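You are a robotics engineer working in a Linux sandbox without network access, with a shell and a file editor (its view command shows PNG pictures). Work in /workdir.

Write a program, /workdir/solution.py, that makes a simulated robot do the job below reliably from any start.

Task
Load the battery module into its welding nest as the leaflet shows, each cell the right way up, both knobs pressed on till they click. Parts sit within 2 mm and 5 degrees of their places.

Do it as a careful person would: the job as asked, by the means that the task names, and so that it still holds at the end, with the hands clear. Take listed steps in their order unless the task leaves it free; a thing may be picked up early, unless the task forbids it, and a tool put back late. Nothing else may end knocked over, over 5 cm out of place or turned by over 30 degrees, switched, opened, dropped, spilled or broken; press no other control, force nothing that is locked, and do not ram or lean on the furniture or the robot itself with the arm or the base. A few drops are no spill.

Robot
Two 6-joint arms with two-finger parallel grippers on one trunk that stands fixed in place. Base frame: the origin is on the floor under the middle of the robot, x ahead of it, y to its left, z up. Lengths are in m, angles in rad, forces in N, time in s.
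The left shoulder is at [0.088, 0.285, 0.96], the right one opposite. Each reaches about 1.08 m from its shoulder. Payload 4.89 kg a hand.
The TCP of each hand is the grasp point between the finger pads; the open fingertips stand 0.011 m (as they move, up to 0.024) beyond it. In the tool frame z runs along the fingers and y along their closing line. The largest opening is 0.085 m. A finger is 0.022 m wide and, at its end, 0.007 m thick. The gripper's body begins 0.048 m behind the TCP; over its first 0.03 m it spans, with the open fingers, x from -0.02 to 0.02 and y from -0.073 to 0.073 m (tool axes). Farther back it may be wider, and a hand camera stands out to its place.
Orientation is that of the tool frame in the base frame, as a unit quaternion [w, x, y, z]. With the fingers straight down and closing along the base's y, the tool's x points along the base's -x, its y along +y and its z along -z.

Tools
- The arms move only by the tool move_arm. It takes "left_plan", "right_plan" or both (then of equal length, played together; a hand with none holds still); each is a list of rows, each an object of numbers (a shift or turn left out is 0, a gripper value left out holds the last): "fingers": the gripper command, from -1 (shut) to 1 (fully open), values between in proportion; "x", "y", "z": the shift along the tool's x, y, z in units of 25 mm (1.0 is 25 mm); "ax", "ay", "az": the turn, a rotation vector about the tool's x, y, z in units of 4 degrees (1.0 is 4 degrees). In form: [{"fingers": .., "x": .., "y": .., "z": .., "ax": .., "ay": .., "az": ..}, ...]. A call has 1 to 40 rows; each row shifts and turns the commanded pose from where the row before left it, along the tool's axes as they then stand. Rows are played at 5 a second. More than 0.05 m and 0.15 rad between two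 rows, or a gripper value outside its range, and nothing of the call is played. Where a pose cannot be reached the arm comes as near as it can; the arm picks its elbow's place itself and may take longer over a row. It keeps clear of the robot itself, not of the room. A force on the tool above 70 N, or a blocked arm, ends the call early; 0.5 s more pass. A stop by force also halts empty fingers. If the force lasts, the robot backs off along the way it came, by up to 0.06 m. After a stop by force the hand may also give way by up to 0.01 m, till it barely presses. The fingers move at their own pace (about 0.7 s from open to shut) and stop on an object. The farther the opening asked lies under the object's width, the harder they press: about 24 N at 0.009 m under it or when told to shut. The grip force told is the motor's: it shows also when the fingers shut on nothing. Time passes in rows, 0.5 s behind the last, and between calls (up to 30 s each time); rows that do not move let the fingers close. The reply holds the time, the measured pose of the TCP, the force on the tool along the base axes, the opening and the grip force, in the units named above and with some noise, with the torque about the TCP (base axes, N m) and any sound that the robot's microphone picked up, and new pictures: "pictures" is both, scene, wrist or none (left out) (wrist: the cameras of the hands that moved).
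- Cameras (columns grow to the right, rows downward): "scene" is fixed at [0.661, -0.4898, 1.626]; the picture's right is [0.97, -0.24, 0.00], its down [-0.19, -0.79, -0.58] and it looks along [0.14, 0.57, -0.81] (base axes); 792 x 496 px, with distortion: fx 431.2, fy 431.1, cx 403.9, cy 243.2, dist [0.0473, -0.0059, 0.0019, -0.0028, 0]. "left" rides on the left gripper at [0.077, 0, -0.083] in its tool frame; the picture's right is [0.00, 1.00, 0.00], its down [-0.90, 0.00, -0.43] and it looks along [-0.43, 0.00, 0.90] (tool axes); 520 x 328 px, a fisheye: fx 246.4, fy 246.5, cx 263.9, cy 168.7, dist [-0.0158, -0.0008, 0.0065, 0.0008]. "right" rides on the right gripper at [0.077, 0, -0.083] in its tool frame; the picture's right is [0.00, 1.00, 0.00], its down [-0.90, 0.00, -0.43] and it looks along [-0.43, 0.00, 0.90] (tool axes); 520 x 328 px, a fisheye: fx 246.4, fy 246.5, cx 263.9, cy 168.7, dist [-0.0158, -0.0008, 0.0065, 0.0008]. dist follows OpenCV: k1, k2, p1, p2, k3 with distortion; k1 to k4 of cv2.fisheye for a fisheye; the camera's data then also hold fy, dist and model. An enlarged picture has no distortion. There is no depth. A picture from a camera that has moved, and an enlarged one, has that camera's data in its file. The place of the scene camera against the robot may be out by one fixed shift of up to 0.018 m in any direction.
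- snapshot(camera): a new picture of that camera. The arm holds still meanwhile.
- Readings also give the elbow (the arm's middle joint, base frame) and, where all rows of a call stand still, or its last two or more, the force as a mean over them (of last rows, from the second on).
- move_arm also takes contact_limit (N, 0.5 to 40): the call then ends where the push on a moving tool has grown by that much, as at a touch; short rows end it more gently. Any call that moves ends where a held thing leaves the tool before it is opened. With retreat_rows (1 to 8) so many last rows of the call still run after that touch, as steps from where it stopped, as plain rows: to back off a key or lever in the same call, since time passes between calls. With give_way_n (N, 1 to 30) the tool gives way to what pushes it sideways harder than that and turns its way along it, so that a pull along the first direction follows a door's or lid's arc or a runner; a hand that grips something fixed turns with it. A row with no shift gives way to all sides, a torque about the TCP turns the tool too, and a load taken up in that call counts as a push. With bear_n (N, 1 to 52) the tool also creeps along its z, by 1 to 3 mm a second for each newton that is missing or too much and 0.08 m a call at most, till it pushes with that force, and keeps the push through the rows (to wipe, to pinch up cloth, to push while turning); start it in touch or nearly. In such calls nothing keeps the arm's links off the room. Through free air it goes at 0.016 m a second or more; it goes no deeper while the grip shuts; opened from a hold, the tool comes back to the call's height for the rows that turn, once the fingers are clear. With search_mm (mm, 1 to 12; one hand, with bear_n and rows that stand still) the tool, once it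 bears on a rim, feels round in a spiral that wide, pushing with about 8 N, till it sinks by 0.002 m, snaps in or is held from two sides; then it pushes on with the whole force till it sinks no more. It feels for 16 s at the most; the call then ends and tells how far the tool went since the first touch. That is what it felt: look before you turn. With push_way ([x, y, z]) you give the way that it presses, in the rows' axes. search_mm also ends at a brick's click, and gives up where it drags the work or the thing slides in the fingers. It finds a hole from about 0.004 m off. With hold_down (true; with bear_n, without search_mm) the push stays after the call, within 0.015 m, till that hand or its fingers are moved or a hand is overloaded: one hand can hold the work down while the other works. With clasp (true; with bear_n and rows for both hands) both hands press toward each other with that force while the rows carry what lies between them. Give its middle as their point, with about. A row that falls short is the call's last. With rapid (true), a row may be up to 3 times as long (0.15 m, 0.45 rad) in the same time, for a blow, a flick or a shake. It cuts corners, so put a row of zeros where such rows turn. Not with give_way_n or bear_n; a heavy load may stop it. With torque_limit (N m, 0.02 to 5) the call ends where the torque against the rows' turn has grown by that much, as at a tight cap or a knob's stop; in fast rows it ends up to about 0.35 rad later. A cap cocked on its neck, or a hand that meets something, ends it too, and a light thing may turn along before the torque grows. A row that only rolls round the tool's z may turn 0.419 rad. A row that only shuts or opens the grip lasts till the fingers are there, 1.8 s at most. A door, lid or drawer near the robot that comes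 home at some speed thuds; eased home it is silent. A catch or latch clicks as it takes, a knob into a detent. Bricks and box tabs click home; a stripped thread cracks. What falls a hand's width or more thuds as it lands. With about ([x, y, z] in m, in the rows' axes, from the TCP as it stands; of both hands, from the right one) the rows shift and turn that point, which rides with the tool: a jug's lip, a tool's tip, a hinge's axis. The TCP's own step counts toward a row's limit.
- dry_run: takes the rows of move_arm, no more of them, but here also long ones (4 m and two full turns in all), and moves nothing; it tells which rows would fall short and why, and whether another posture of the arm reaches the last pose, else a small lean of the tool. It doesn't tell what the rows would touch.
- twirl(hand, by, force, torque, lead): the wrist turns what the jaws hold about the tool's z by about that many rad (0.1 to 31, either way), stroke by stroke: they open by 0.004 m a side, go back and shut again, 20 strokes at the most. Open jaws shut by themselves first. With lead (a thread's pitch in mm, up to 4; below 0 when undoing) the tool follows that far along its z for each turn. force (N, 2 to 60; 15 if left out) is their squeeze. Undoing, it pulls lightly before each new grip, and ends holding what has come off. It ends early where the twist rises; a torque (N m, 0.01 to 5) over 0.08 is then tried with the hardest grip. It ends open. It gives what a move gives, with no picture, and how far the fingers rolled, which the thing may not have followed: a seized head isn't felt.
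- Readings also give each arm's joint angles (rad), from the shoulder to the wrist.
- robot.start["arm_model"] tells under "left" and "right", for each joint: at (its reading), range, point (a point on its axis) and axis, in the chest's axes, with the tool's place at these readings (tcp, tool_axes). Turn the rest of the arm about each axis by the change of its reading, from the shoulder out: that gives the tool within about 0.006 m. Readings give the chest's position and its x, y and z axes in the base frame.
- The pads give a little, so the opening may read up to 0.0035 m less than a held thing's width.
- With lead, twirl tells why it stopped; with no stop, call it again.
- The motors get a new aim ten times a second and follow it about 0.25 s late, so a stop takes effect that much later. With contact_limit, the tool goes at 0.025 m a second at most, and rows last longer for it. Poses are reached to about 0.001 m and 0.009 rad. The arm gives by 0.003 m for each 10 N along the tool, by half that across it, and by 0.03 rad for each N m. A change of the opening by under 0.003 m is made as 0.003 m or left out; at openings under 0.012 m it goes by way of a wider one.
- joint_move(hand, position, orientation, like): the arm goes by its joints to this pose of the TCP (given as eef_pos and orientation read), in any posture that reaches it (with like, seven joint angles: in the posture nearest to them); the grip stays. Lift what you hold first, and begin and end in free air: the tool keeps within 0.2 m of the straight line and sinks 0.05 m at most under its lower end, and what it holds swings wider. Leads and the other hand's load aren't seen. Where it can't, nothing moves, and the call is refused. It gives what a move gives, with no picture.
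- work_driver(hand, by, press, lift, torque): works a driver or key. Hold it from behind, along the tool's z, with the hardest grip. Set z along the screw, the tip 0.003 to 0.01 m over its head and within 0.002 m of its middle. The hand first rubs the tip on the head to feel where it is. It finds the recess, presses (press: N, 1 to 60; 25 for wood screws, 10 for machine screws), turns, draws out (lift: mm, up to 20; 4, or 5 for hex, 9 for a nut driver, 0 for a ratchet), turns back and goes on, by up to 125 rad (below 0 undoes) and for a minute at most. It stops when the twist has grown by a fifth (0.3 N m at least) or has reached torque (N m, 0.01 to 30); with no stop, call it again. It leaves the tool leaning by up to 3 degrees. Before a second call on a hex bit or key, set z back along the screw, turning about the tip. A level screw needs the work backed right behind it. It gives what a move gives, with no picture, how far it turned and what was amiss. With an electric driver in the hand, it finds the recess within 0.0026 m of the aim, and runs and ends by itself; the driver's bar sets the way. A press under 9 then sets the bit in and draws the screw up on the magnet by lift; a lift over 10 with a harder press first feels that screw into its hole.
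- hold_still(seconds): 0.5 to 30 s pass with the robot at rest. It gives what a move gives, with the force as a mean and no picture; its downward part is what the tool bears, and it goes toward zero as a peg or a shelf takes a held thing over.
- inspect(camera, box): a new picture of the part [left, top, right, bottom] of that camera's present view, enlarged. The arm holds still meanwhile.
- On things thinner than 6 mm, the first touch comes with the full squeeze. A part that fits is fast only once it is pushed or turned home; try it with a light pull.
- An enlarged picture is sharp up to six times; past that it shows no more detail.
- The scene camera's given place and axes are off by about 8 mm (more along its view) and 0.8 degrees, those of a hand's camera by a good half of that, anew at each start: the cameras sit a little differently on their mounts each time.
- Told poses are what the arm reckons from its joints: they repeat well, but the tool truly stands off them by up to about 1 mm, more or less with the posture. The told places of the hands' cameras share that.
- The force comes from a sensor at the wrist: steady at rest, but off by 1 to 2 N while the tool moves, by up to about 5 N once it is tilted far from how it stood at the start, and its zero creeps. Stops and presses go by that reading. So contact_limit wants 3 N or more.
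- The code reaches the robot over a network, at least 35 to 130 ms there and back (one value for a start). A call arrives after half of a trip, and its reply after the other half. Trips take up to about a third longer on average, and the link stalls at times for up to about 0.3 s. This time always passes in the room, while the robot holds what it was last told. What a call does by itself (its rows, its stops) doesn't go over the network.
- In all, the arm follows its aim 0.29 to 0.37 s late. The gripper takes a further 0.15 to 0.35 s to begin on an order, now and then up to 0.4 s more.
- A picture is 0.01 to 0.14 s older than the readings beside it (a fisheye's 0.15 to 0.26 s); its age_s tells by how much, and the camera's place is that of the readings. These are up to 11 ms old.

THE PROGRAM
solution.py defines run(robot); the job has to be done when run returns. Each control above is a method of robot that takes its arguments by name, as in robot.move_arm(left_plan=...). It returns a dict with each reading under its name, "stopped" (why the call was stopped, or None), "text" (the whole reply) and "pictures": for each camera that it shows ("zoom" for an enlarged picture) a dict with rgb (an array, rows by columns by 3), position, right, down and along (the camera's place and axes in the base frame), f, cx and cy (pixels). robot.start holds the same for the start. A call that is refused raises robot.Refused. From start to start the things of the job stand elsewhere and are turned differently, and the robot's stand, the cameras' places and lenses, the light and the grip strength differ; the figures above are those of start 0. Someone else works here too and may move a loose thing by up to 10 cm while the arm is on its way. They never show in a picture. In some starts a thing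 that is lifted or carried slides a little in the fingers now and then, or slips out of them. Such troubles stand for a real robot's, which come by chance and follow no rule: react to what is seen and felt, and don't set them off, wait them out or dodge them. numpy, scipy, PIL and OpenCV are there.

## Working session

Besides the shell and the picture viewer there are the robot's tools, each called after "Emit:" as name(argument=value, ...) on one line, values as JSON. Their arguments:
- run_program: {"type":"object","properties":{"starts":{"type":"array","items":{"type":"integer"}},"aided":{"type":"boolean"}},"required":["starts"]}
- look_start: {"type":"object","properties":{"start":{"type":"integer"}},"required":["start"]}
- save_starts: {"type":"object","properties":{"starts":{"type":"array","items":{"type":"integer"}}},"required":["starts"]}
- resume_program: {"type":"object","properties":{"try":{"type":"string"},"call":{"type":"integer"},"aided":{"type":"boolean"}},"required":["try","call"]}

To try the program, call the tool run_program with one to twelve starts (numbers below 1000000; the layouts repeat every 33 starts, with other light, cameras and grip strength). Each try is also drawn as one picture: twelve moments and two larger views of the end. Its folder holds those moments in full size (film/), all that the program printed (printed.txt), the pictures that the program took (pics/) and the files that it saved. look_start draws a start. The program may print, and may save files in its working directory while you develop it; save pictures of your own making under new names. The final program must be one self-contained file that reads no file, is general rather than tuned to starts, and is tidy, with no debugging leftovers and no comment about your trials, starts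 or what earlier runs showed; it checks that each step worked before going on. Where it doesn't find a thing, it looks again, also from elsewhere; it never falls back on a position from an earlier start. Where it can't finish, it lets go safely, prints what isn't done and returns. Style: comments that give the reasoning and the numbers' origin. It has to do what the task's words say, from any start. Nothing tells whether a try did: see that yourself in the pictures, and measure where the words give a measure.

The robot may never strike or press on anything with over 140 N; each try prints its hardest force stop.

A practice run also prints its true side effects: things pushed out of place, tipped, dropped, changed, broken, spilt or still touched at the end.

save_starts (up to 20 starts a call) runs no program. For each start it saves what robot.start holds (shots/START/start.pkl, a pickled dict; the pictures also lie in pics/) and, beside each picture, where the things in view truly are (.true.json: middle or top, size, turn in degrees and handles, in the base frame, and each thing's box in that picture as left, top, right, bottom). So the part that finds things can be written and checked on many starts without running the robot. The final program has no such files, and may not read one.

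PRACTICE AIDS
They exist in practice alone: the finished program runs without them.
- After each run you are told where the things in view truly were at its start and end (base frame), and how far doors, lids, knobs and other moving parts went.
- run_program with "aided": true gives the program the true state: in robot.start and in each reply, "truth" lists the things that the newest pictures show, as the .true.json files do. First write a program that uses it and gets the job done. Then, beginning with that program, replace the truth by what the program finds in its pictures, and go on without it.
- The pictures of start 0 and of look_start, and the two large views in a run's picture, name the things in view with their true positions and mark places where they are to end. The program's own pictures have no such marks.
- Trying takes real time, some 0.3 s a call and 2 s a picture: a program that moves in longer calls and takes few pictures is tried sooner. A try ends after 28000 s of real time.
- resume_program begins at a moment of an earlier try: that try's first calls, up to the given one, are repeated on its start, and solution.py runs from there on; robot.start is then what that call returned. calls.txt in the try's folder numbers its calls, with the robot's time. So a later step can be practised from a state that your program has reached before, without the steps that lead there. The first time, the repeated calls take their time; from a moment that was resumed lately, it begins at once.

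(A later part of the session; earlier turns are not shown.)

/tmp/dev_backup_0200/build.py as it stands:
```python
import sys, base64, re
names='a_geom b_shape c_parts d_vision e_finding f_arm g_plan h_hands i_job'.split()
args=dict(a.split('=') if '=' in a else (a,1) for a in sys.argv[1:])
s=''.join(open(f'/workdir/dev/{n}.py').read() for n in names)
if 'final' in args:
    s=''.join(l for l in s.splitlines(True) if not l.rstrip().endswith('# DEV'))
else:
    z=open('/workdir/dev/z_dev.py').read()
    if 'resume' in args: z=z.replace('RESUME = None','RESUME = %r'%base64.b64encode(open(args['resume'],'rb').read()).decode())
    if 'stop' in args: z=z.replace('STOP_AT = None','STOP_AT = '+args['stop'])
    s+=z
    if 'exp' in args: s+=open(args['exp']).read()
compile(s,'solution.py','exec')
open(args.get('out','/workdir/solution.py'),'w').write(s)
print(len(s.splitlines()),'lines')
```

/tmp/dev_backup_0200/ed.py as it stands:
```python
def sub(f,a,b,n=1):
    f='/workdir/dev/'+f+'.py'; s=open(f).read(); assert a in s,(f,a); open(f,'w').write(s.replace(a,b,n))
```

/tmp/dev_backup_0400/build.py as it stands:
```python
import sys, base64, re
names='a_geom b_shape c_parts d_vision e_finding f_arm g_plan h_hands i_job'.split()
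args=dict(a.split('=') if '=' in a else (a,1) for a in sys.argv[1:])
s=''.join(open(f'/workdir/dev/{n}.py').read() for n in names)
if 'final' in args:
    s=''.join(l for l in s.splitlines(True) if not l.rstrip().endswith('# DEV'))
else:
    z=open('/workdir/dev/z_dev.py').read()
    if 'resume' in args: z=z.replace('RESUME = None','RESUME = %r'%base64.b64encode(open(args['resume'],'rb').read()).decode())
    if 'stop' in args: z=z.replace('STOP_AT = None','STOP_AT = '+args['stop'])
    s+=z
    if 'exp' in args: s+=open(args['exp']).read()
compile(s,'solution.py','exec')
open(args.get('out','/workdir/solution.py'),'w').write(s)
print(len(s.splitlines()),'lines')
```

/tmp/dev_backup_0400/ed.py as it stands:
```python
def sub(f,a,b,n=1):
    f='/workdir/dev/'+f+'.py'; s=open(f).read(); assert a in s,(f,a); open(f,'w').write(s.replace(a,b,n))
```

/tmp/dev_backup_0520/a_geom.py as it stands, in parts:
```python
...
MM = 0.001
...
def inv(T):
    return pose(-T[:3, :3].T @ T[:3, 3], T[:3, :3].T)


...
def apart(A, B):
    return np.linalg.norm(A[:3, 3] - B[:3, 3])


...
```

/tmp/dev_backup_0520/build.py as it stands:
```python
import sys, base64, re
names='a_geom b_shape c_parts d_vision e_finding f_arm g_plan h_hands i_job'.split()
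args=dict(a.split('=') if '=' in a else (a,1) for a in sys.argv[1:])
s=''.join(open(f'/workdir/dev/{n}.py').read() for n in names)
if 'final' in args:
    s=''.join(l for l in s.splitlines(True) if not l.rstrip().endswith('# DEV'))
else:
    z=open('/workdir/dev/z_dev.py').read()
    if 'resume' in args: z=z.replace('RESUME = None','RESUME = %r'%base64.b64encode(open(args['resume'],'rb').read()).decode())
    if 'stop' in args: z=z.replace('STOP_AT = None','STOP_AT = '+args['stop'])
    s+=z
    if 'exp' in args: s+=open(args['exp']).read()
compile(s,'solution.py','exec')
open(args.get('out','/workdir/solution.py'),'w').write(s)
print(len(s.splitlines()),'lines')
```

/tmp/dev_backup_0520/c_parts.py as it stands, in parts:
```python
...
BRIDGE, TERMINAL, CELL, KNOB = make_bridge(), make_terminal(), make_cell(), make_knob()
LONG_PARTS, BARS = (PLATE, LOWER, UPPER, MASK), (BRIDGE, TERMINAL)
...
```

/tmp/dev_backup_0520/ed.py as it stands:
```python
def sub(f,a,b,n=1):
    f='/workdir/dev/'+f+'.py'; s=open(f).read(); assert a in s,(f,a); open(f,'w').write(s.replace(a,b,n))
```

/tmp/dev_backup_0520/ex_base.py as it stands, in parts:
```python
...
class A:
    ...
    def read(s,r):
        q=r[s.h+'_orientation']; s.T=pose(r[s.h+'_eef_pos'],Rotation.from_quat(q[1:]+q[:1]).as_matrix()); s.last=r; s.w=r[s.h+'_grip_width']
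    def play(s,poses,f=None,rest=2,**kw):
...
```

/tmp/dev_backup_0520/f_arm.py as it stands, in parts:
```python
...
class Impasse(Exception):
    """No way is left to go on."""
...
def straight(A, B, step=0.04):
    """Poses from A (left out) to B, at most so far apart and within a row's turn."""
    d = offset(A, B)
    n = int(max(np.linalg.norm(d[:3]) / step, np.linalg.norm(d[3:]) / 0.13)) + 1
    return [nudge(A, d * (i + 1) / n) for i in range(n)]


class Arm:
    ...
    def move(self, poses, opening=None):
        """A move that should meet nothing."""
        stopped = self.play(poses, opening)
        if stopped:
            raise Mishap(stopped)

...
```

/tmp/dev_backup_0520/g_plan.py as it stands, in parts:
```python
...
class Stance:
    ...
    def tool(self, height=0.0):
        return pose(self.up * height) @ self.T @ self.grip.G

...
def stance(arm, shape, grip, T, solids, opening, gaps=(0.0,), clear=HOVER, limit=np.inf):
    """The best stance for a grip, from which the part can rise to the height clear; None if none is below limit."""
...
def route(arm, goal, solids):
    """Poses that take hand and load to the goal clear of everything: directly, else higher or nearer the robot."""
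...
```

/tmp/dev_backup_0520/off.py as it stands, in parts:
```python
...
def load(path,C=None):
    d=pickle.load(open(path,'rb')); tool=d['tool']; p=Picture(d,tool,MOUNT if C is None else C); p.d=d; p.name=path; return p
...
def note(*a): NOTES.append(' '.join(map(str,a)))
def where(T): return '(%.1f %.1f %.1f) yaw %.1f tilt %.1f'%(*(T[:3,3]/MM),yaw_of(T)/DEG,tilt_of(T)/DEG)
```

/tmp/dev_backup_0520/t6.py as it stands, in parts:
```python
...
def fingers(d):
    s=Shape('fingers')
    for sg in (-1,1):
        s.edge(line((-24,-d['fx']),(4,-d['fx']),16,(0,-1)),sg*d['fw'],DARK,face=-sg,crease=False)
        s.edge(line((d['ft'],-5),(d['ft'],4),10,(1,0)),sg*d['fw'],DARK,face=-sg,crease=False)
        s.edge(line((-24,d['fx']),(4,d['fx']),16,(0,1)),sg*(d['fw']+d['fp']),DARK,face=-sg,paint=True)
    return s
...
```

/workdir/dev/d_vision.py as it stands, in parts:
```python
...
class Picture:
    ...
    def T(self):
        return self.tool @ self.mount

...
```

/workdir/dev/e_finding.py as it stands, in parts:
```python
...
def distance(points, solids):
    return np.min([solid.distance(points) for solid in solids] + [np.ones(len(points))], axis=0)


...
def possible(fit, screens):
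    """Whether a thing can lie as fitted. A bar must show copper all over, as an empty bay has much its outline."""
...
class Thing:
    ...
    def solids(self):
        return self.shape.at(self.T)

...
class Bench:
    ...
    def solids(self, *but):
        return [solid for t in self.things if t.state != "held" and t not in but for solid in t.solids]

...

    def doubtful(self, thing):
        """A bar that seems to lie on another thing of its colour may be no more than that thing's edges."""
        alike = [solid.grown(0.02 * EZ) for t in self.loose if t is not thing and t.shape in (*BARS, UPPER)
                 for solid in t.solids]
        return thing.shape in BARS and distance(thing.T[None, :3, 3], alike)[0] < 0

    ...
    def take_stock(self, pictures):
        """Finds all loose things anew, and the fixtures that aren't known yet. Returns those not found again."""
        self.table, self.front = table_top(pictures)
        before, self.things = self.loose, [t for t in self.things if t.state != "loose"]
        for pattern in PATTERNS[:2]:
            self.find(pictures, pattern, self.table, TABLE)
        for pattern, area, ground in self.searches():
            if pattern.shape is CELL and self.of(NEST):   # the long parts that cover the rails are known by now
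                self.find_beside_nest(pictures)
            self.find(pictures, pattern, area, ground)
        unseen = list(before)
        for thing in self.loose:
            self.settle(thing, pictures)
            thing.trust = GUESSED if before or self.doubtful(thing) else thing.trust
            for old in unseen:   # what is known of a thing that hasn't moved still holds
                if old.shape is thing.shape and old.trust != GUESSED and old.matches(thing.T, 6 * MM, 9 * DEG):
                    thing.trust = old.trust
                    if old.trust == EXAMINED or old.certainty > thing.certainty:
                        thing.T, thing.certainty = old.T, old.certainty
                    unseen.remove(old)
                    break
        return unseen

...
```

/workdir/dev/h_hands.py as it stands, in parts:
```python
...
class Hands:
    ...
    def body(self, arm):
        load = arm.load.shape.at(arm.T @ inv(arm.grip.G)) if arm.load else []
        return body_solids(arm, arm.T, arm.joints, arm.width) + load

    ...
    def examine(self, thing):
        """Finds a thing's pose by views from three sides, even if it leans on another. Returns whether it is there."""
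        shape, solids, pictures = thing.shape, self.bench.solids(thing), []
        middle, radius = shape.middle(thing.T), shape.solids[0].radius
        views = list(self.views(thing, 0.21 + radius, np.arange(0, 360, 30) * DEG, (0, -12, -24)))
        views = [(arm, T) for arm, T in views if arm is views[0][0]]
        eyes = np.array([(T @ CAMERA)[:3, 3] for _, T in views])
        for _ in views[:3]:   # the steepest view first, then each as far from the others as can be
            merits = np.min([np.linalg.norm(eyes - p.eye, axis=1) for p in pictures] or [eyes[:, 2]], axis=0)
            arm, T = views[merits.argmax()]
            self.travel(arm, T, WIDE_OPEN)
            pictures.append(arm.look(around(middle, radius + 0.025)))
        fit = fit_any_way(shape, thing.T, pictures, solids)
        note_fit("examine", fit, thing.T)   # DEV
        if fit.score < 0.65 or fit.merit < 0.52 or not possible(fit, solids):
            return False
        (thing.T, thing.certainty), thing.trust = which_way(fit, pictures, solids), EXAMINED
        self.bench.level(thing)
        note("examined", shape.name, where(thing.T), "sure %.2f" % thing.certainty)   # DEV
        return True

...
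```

```bash
cd /workdir; for r in 044_start127 045_start124; do echo == $r; grep -av "^ *[0-9]* c[0-9]* t[0-9]*    " runs/$r/log.txt | grep -av " found " | sed 's/ err \[[^]]*\]//; s/pics.*//'| cut -c1-170; done
```

```text
== 044_start127
  92 c87 t265 fit examine insulating plate score 0.97 merit 0.97 n 491 moved [-0.6 1.2 -0.4 | -0.87 0.15 -0.09] (982.9 -3.9 739.5) yaw -52.7 tilt 0.9 
  92 c87 t265 examined insulating plate (982.9 -3.9 740.0) yaw -52.7 tilt 0.0 sure inf
  92 c87 t265 === checkpoint insulating plate
 112 c87 t265 fetch insulating plate (982.9 -3.9 740.0) yaw -52.7 tilt 0.0 left G(27 0 22) pitch -30 heading 127 open 68 gap 0.0 cost 2.37+1.84
 141 c90 t294 fit sight insulating plate score 0.81 merit 0.81 n 164 moved [2.1 -0.5 -0.7 | 0.00 0.01 0.08] (983.8 -5.8 739.3) yaw -52.6 tilt 0.0 
 141 c90 t294 === checkpoint insulating plate
 144 c90 t294 fetch insulating plate (983.8 -5.8 739.3) yaw -52.6 tilt 0.0 left G(27 0 23) pitch -30 heading 127 open 68 gap 0.0 cost 3.77+1.40
 149 c92 t298 fit sight insulating plate score 0.82 merit 0.82 n 164 moved [-0.0 0.1 -0.2 | 0.00 0.03 -0.01] (983.9 -5.8 739.2) yaw -52.6 tilt 0.0 
 161 c95 t308 set down (734.0 471.3 740.0) yaw 179.7 tilt 0.0 left G(27 0 23) pitch -30 heading 180 open 68 gap 0.0 cost 3.77+0.50
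 169 c97 t311 fit load insulating plate score 0.89 merit 0.85 n 151 moved [0.4 -0.1 -0.2 | 0.03 0.05 0.38] (734.2 472.5 826.4) yaw -179.7 tilt 0.3 
 173 c98 t314 MISHAP the insulating plate slipped out of the fingers
 244 c122 t362 fit examine insulating plate score 0.95 merit 0.95 n 489 moved [1.1 -0.9 -0.8 | -1.77 -0.23 -0.18] (733.3 470.2 739.2) yaw 179.5 tilt 1.8 
 244 c122 t362 examined insulating plate (733.3 470.1 740.0) yaw 179.5 tilt 0.0 sure inf
 244 c122 t362 === checkpoint insulating plate
 293 c124 t388 fit stack stack score 0.87 merit 0.84 n 241 moved [0.7 0.6 -0.1 | 0.00 -0.00 0.02] (835.1 10.5 754.9) yaw -90.2 tilt 0.0 
 293 c124 t388 fetch insulating plate (733.3 470.1 740.0) yaw 179.5 tilt 0.0 left G(8 0 22) pitch 10 heading 180 open 68 gap 0.0 cost 0.84+0.39
 296 c126 t392 fit sight insulating plate score 1.00 merit 1.00 n 160 moved [-0.2 -0.5 -0.7 | 0.00 -0.06 0.13] (733.5 470.5 739.3) yaw 179.7 tilt 0.1 
 296 c126 t392 === checkpoint insulating plate
 302 c128 t396 fit stack stack score 0.89 merit 0.87 n 241 moved [0.5 0.5 -0.1 | 0.00 -0.00 0.03] (835.0 10.7 754.9) yaw -90.2 tilt 0.0 
 302 c128 t396 fetch insulating plate (733.5 470.5 739.3) yaw 179.7 tilt 0.1 left G(8 0 23) pitch 10 heading 180 open 68 gap 0.0 cost 2.24+0.04
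 307 c130 t399 fit sight insulating plate score 1.00 merit 1.00 n 160 moved [-0.3 0.4 -0.3 | -0.00 -0.00 -0.08] (733.8 470.2 739.0) yaw 179.6 tilt 0.1 
 322 c133 t409 put insulating plate left G(7 0 23) pitch 10 heading -90 open 68 gap 0.0 cost 0.00+1.71
 330 c135 t413 fit load insulating plate score 1.00 merit 0.75 n 91 moved [0.0 0.1 -0.1 | 0.02 -0.18 0.08] (836.1 10.9 879.0) yaw -90.1 tilt 0.3 
 340 c141 t422 fit load insulating plate score 1.00 merit 0.74 n 87 moved [-0.0 0.0 0.1 | -0.00 0.06 0.01] (834.9 10.7 855.5) yaw -90.1 tilt 0.3 
 363 c147 t436 height -0.6 gap 0.0 off [-0.1 0.2 -0.0 | 0.13 0.07 -0.07]
 367 c150 t440 fit seated insulating plate score 0.93 merit 0.88 n 147 moved [0.1 -0.3 -0.7 | 0.06 0.07 0.10] (834.8 10.6 754.2) yaw -90.1 tilt 0.1 
 367 c150 t440 === checkpoint lower cell frame
== 045_start124
1406 c384 t960 fit examine terminal bus bar score 0.74 merit 0.57 n 121 moved [-1.0 -0.1 1.9 | 0.44 -6.59 0.49] (716.2 -146.3 745.2) yaw -90.1 tilt 158.5 
1406 c384 t960 examined terminal bus bar (716.2 -146.3 745.2) yaw -90.1 tilt 158.5 sure inf
1406 c384 t960 === checkpoint terminal bus bar
1410 c384 t960 fetch terminal bus bar (716.2 -146.3 745.2) yaw -90.1 tilt 158.5 right G(19 0 -10) pitch 60 heading 91 open 60 gap 0.0 cost 1.45+1.76
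1431 c386 t986 fit sight terminal bus bar score 0.81 merit 0.62 n 42 moved [-0.2 -0.1 0.1 | -0.11 -0.00 0.08] (716.4 -146.1 745.0) yaw -90.2 tilt 158.5 
1441 c389 t996 set down (716.0 -40.9 749.0) yaw -90.0 tilt 55.0 right G(19 0 -10) pitch -44 heading -90 open 60 gap 6.0 cost 1.45+1.94
1456 c391 t1003 loose load [-0.4 0.1 0.2 | 0.09 0.29 -0.11] 0.71 firm 0.71
1456 c391 t1003 fit load terminal bus bar score 0.71 merit 0.63 n 56 moved [-0.1 0.0 -0.0 | 0.07 -0.01 -0.08] (715.9 -40.2 836.2) yaw -90.7 tilt 55.0 
1473 c395 t1013 fit sight terminal bus bar score 0.50 merit 0.50 n 66 moved [-0.2 3.4 0.0 | -0.03 0.00 -5.09] (719.5 -45.4 740.0) yaw -95.0 tilt 0.0 
1473 c395 t1013 MISHAP the terminal bus bar is no longer where it was
1539 c419 t1063 fit examine bridge bus bar score 0.86 merit 0.86 n 272 moved [-1.4 -0.1 1.1 | -61.89 -0.23 -168.78] (716.3 -63.3 752.3) yaw 83.2 tilt 165.4 
1539 c419 t1063 examined bridge bus bar (716.3 -63.3 752.3) yaw 83.2 tilt 165.4 sure inf
1566 c425 t1081 fit examine terminal bus bar score 0.99 merit 0.82 n 163 moved [0.1 -0.7 0.0 | 0.38 -0.45 0.09] (733.3 -92.4 740.0) yaw 128.5 tilt 0.6 
1566 c425 t1081 examined terminal bus bar (733.3 -92.4 740.0) yaw 128.5 tilt 0.0 sure 0.35
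1605 c431 t1094 fit examine knob score 0.78 merit 0.78 n 187 moved [0.5 0.1 0.1 | 0.41 -0.40 0.15] (755.9 -108.8 740.1) yaw 0.1 tilt 0.6 
1605 c431 t1094 examined knob (755.9 -108.9 740.0) yaw 0.2 tilt 0.0 sure 0.40
1605 c431 t1094 === checkpoint terminal bus bar
1608 c431 t1094 fetch bridge bus bar (716.3 -63.3 752.3) yaw 83.2 tilt 165.4 right G(-15 -0 -9) pitch 47 heading 83 open 60 gap 0.0 cost 1.20+1.59
1635 c433 t1123 fit sight bridge bus bar score 0.99 merit 0.99 n 88 moved [-0.2 0.4 0.0 | -0.05 -0.05 0.17] (716.7 -63.6 752.3) yaw 83.0 tilt 165.4 
1648 c436 t1133 set down (715.3 -39.4 762.3) yaw -45.0 tilt 68.0 right G(-15 -0 -9) pitch -50 heading 135 open 60 gap 6.0 cost 1.20+1.15
1661 c438 t1139 loose load [0.6 -0.1 -0.4 | -0.13 -0.73 -0.37] 0.93 firm 0.61
1661 c438 t1139 fit load bridge bus bar score 0.93 merit 0.78 n 61 moved [0.6 -0.1 -0.4 | -0.13 -0.73 -0.37] (715.0 -39.7 848.6) yaw -46.5 tilt 66.9 
1677 c442 t1149 fit sight bridge bus bar score 1.00 merit 1.00 n 86 moved [9.2 1.1 0.1 | -0.02 0.02 3.43] (712.0 -34.5 740.1) yaw -41.5 tilt 0.0 
1677 c442 t1149 === checkpoint terminal bus bar
1680 c442 t1149 fetch terminal bus bar (733.3 -92.4 740.0) yaw 128.5 tilt 0.0 right G(7 0 28) pitch 0 heading 128 open 36 gap 0.0 cost 0.50+0.19
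1691 c444 t1156 fit sight terminal bus bar score 1.00 merit 1.00 n 66 moved [1.5 1.5 -0.0 | -0.00 -0.01 0.07] (731.2 -92.2 740.0) yaw 128.5 tilt 0.0 
1704 c447 t1165 put terminal bus bar right G(7 0 28) pitch 0 heading -90 open 36 gap 1.5 cost 0.00+1.29
1717 c449 t1171 fit stack stack score 0.81 merit 0.38 n 199 moved [-0.2 0.4 -0.0 | 0.00 -0.01 -0.09] (835.4 -39.9 755.3) yaw -90.0 tilt 0.0 
1723 c451 t1174 fit stack stack score 0.84 merit 0.33 n 145 moved [0.1 0.2 0.2 | 0.00 -0.00 0.03] (835.2 -40.1 755.5) yaw -89.9 tilt 0.0 
1732 c453 t1178 bar height 2.1 [ 0.   -0.9  -0.1   0.15 -0.03  0.  ]
1735 c454 t1180 bar height 1.0 [-0.1  -0.9  -0.5   0.15 -0.02  0.01]
1743 c457 t1183 fit seated terminal bus bar score 0.91 merit 0.79 n 43 moved [-0.2 0.4 -0.6 | 0.02 0.17 -0.35] (835.7 -91.9 828.9) yaw -90.3 tilt 0.2 
1743 c457 t1183 === checkpoint left bridge bus bar
```

```bash
cd /workdir && cat > /tmp/e8.py <<'EOF'
exec(open('/workdir/dev/ed.py').read())
sub('e_finding','''    def doubtful(self, thing):
        """A bar that seems''','''    def doubtful(self, thing, T):
        """A bar that seems''')
sub('e_finding','distance(thing.T[None, :3, 3], alike)','distance(T[None, :3, 3], alike)')
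sub('e_finding','self.doubtful(thing) else','self.doubtful(thing, thing.T) else')
sub('h_hands','''        if fit.score < 0.65 or fit.merit < 0.52 or not possible(fit, solids):
''','''        least = 0.85 if self.bench.doubtful(thing, fit.T) else 0.65
        if fit.score < least or fit.merit < 0.52 or not possible(fit, solids):
''')
EOF
python3 /tmp/e8.py && cat > dev/x8.py <<'EOF'

# stress test: the fingers open at random during the lift or on the way
_rng = np.random.default_rng(time.time_ns() % 10**9)
_lift, _travel, _note_move = Hands.lift, Hands.travel, note_move
_D = dict(n=0, plan=None, done=set())
def _let_slip(arm):
    note("FORCED DROP", arm.load.shape.name, where(arm.T @ inv(arm.grip.G)))
    _D['n'] += 1; _D['plan'] = None; _D['done'].add(arm.load.shape)
    arm.fingers(arm.width + 9 * MM); arm.play([])
def lift(self, stance):
    arm = stance.arm; shape = arm.load.shape
    p = 0.22 if shape in LONG_PARTS else 0.1 if shape is CELL else 0.3
    if shape in _D['done']: p *= 0.4
    _D['plan'] = None if _D['n'] >= 4 or _rng.random() > p else 'lift' if _rng.random() < 0.4 else 'way'
    if _D['plan'] == 'lift':
        arm.move(straight(arm.T, stance.tool(stance.rise * _rng.uniform(0.3, 1)), 0.012)); _let_slip(arm)
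    _lift(self, stance)
def travel(self, arm, goal, opening=None, alone=True):
    if arm.load and _D['plan'] == 'way':
        other = self.other(arm)
        if apart(other.T, other.home) > 0.01: _travel(self, other, other.home, alone=False)
        poses = route(arm, goal, self.bench.solids() + self.body(other))
        if poses:
            arm.move(poses[:1 + int(len(poses) * _rng.random() ** 1.3)]); _let_slip(arm)
    _travel(self, arm, goal, opening, alone)
Hands.lift, Hands.travel = lift, travel
def note_move(*a):
    _note_move(*a)
    if time.time() - _T0 > 2900: raise Impasse('dev stop')
EOF
python3 dev/build.py exp=dev/x8.py
```

```text
2682 lines
```

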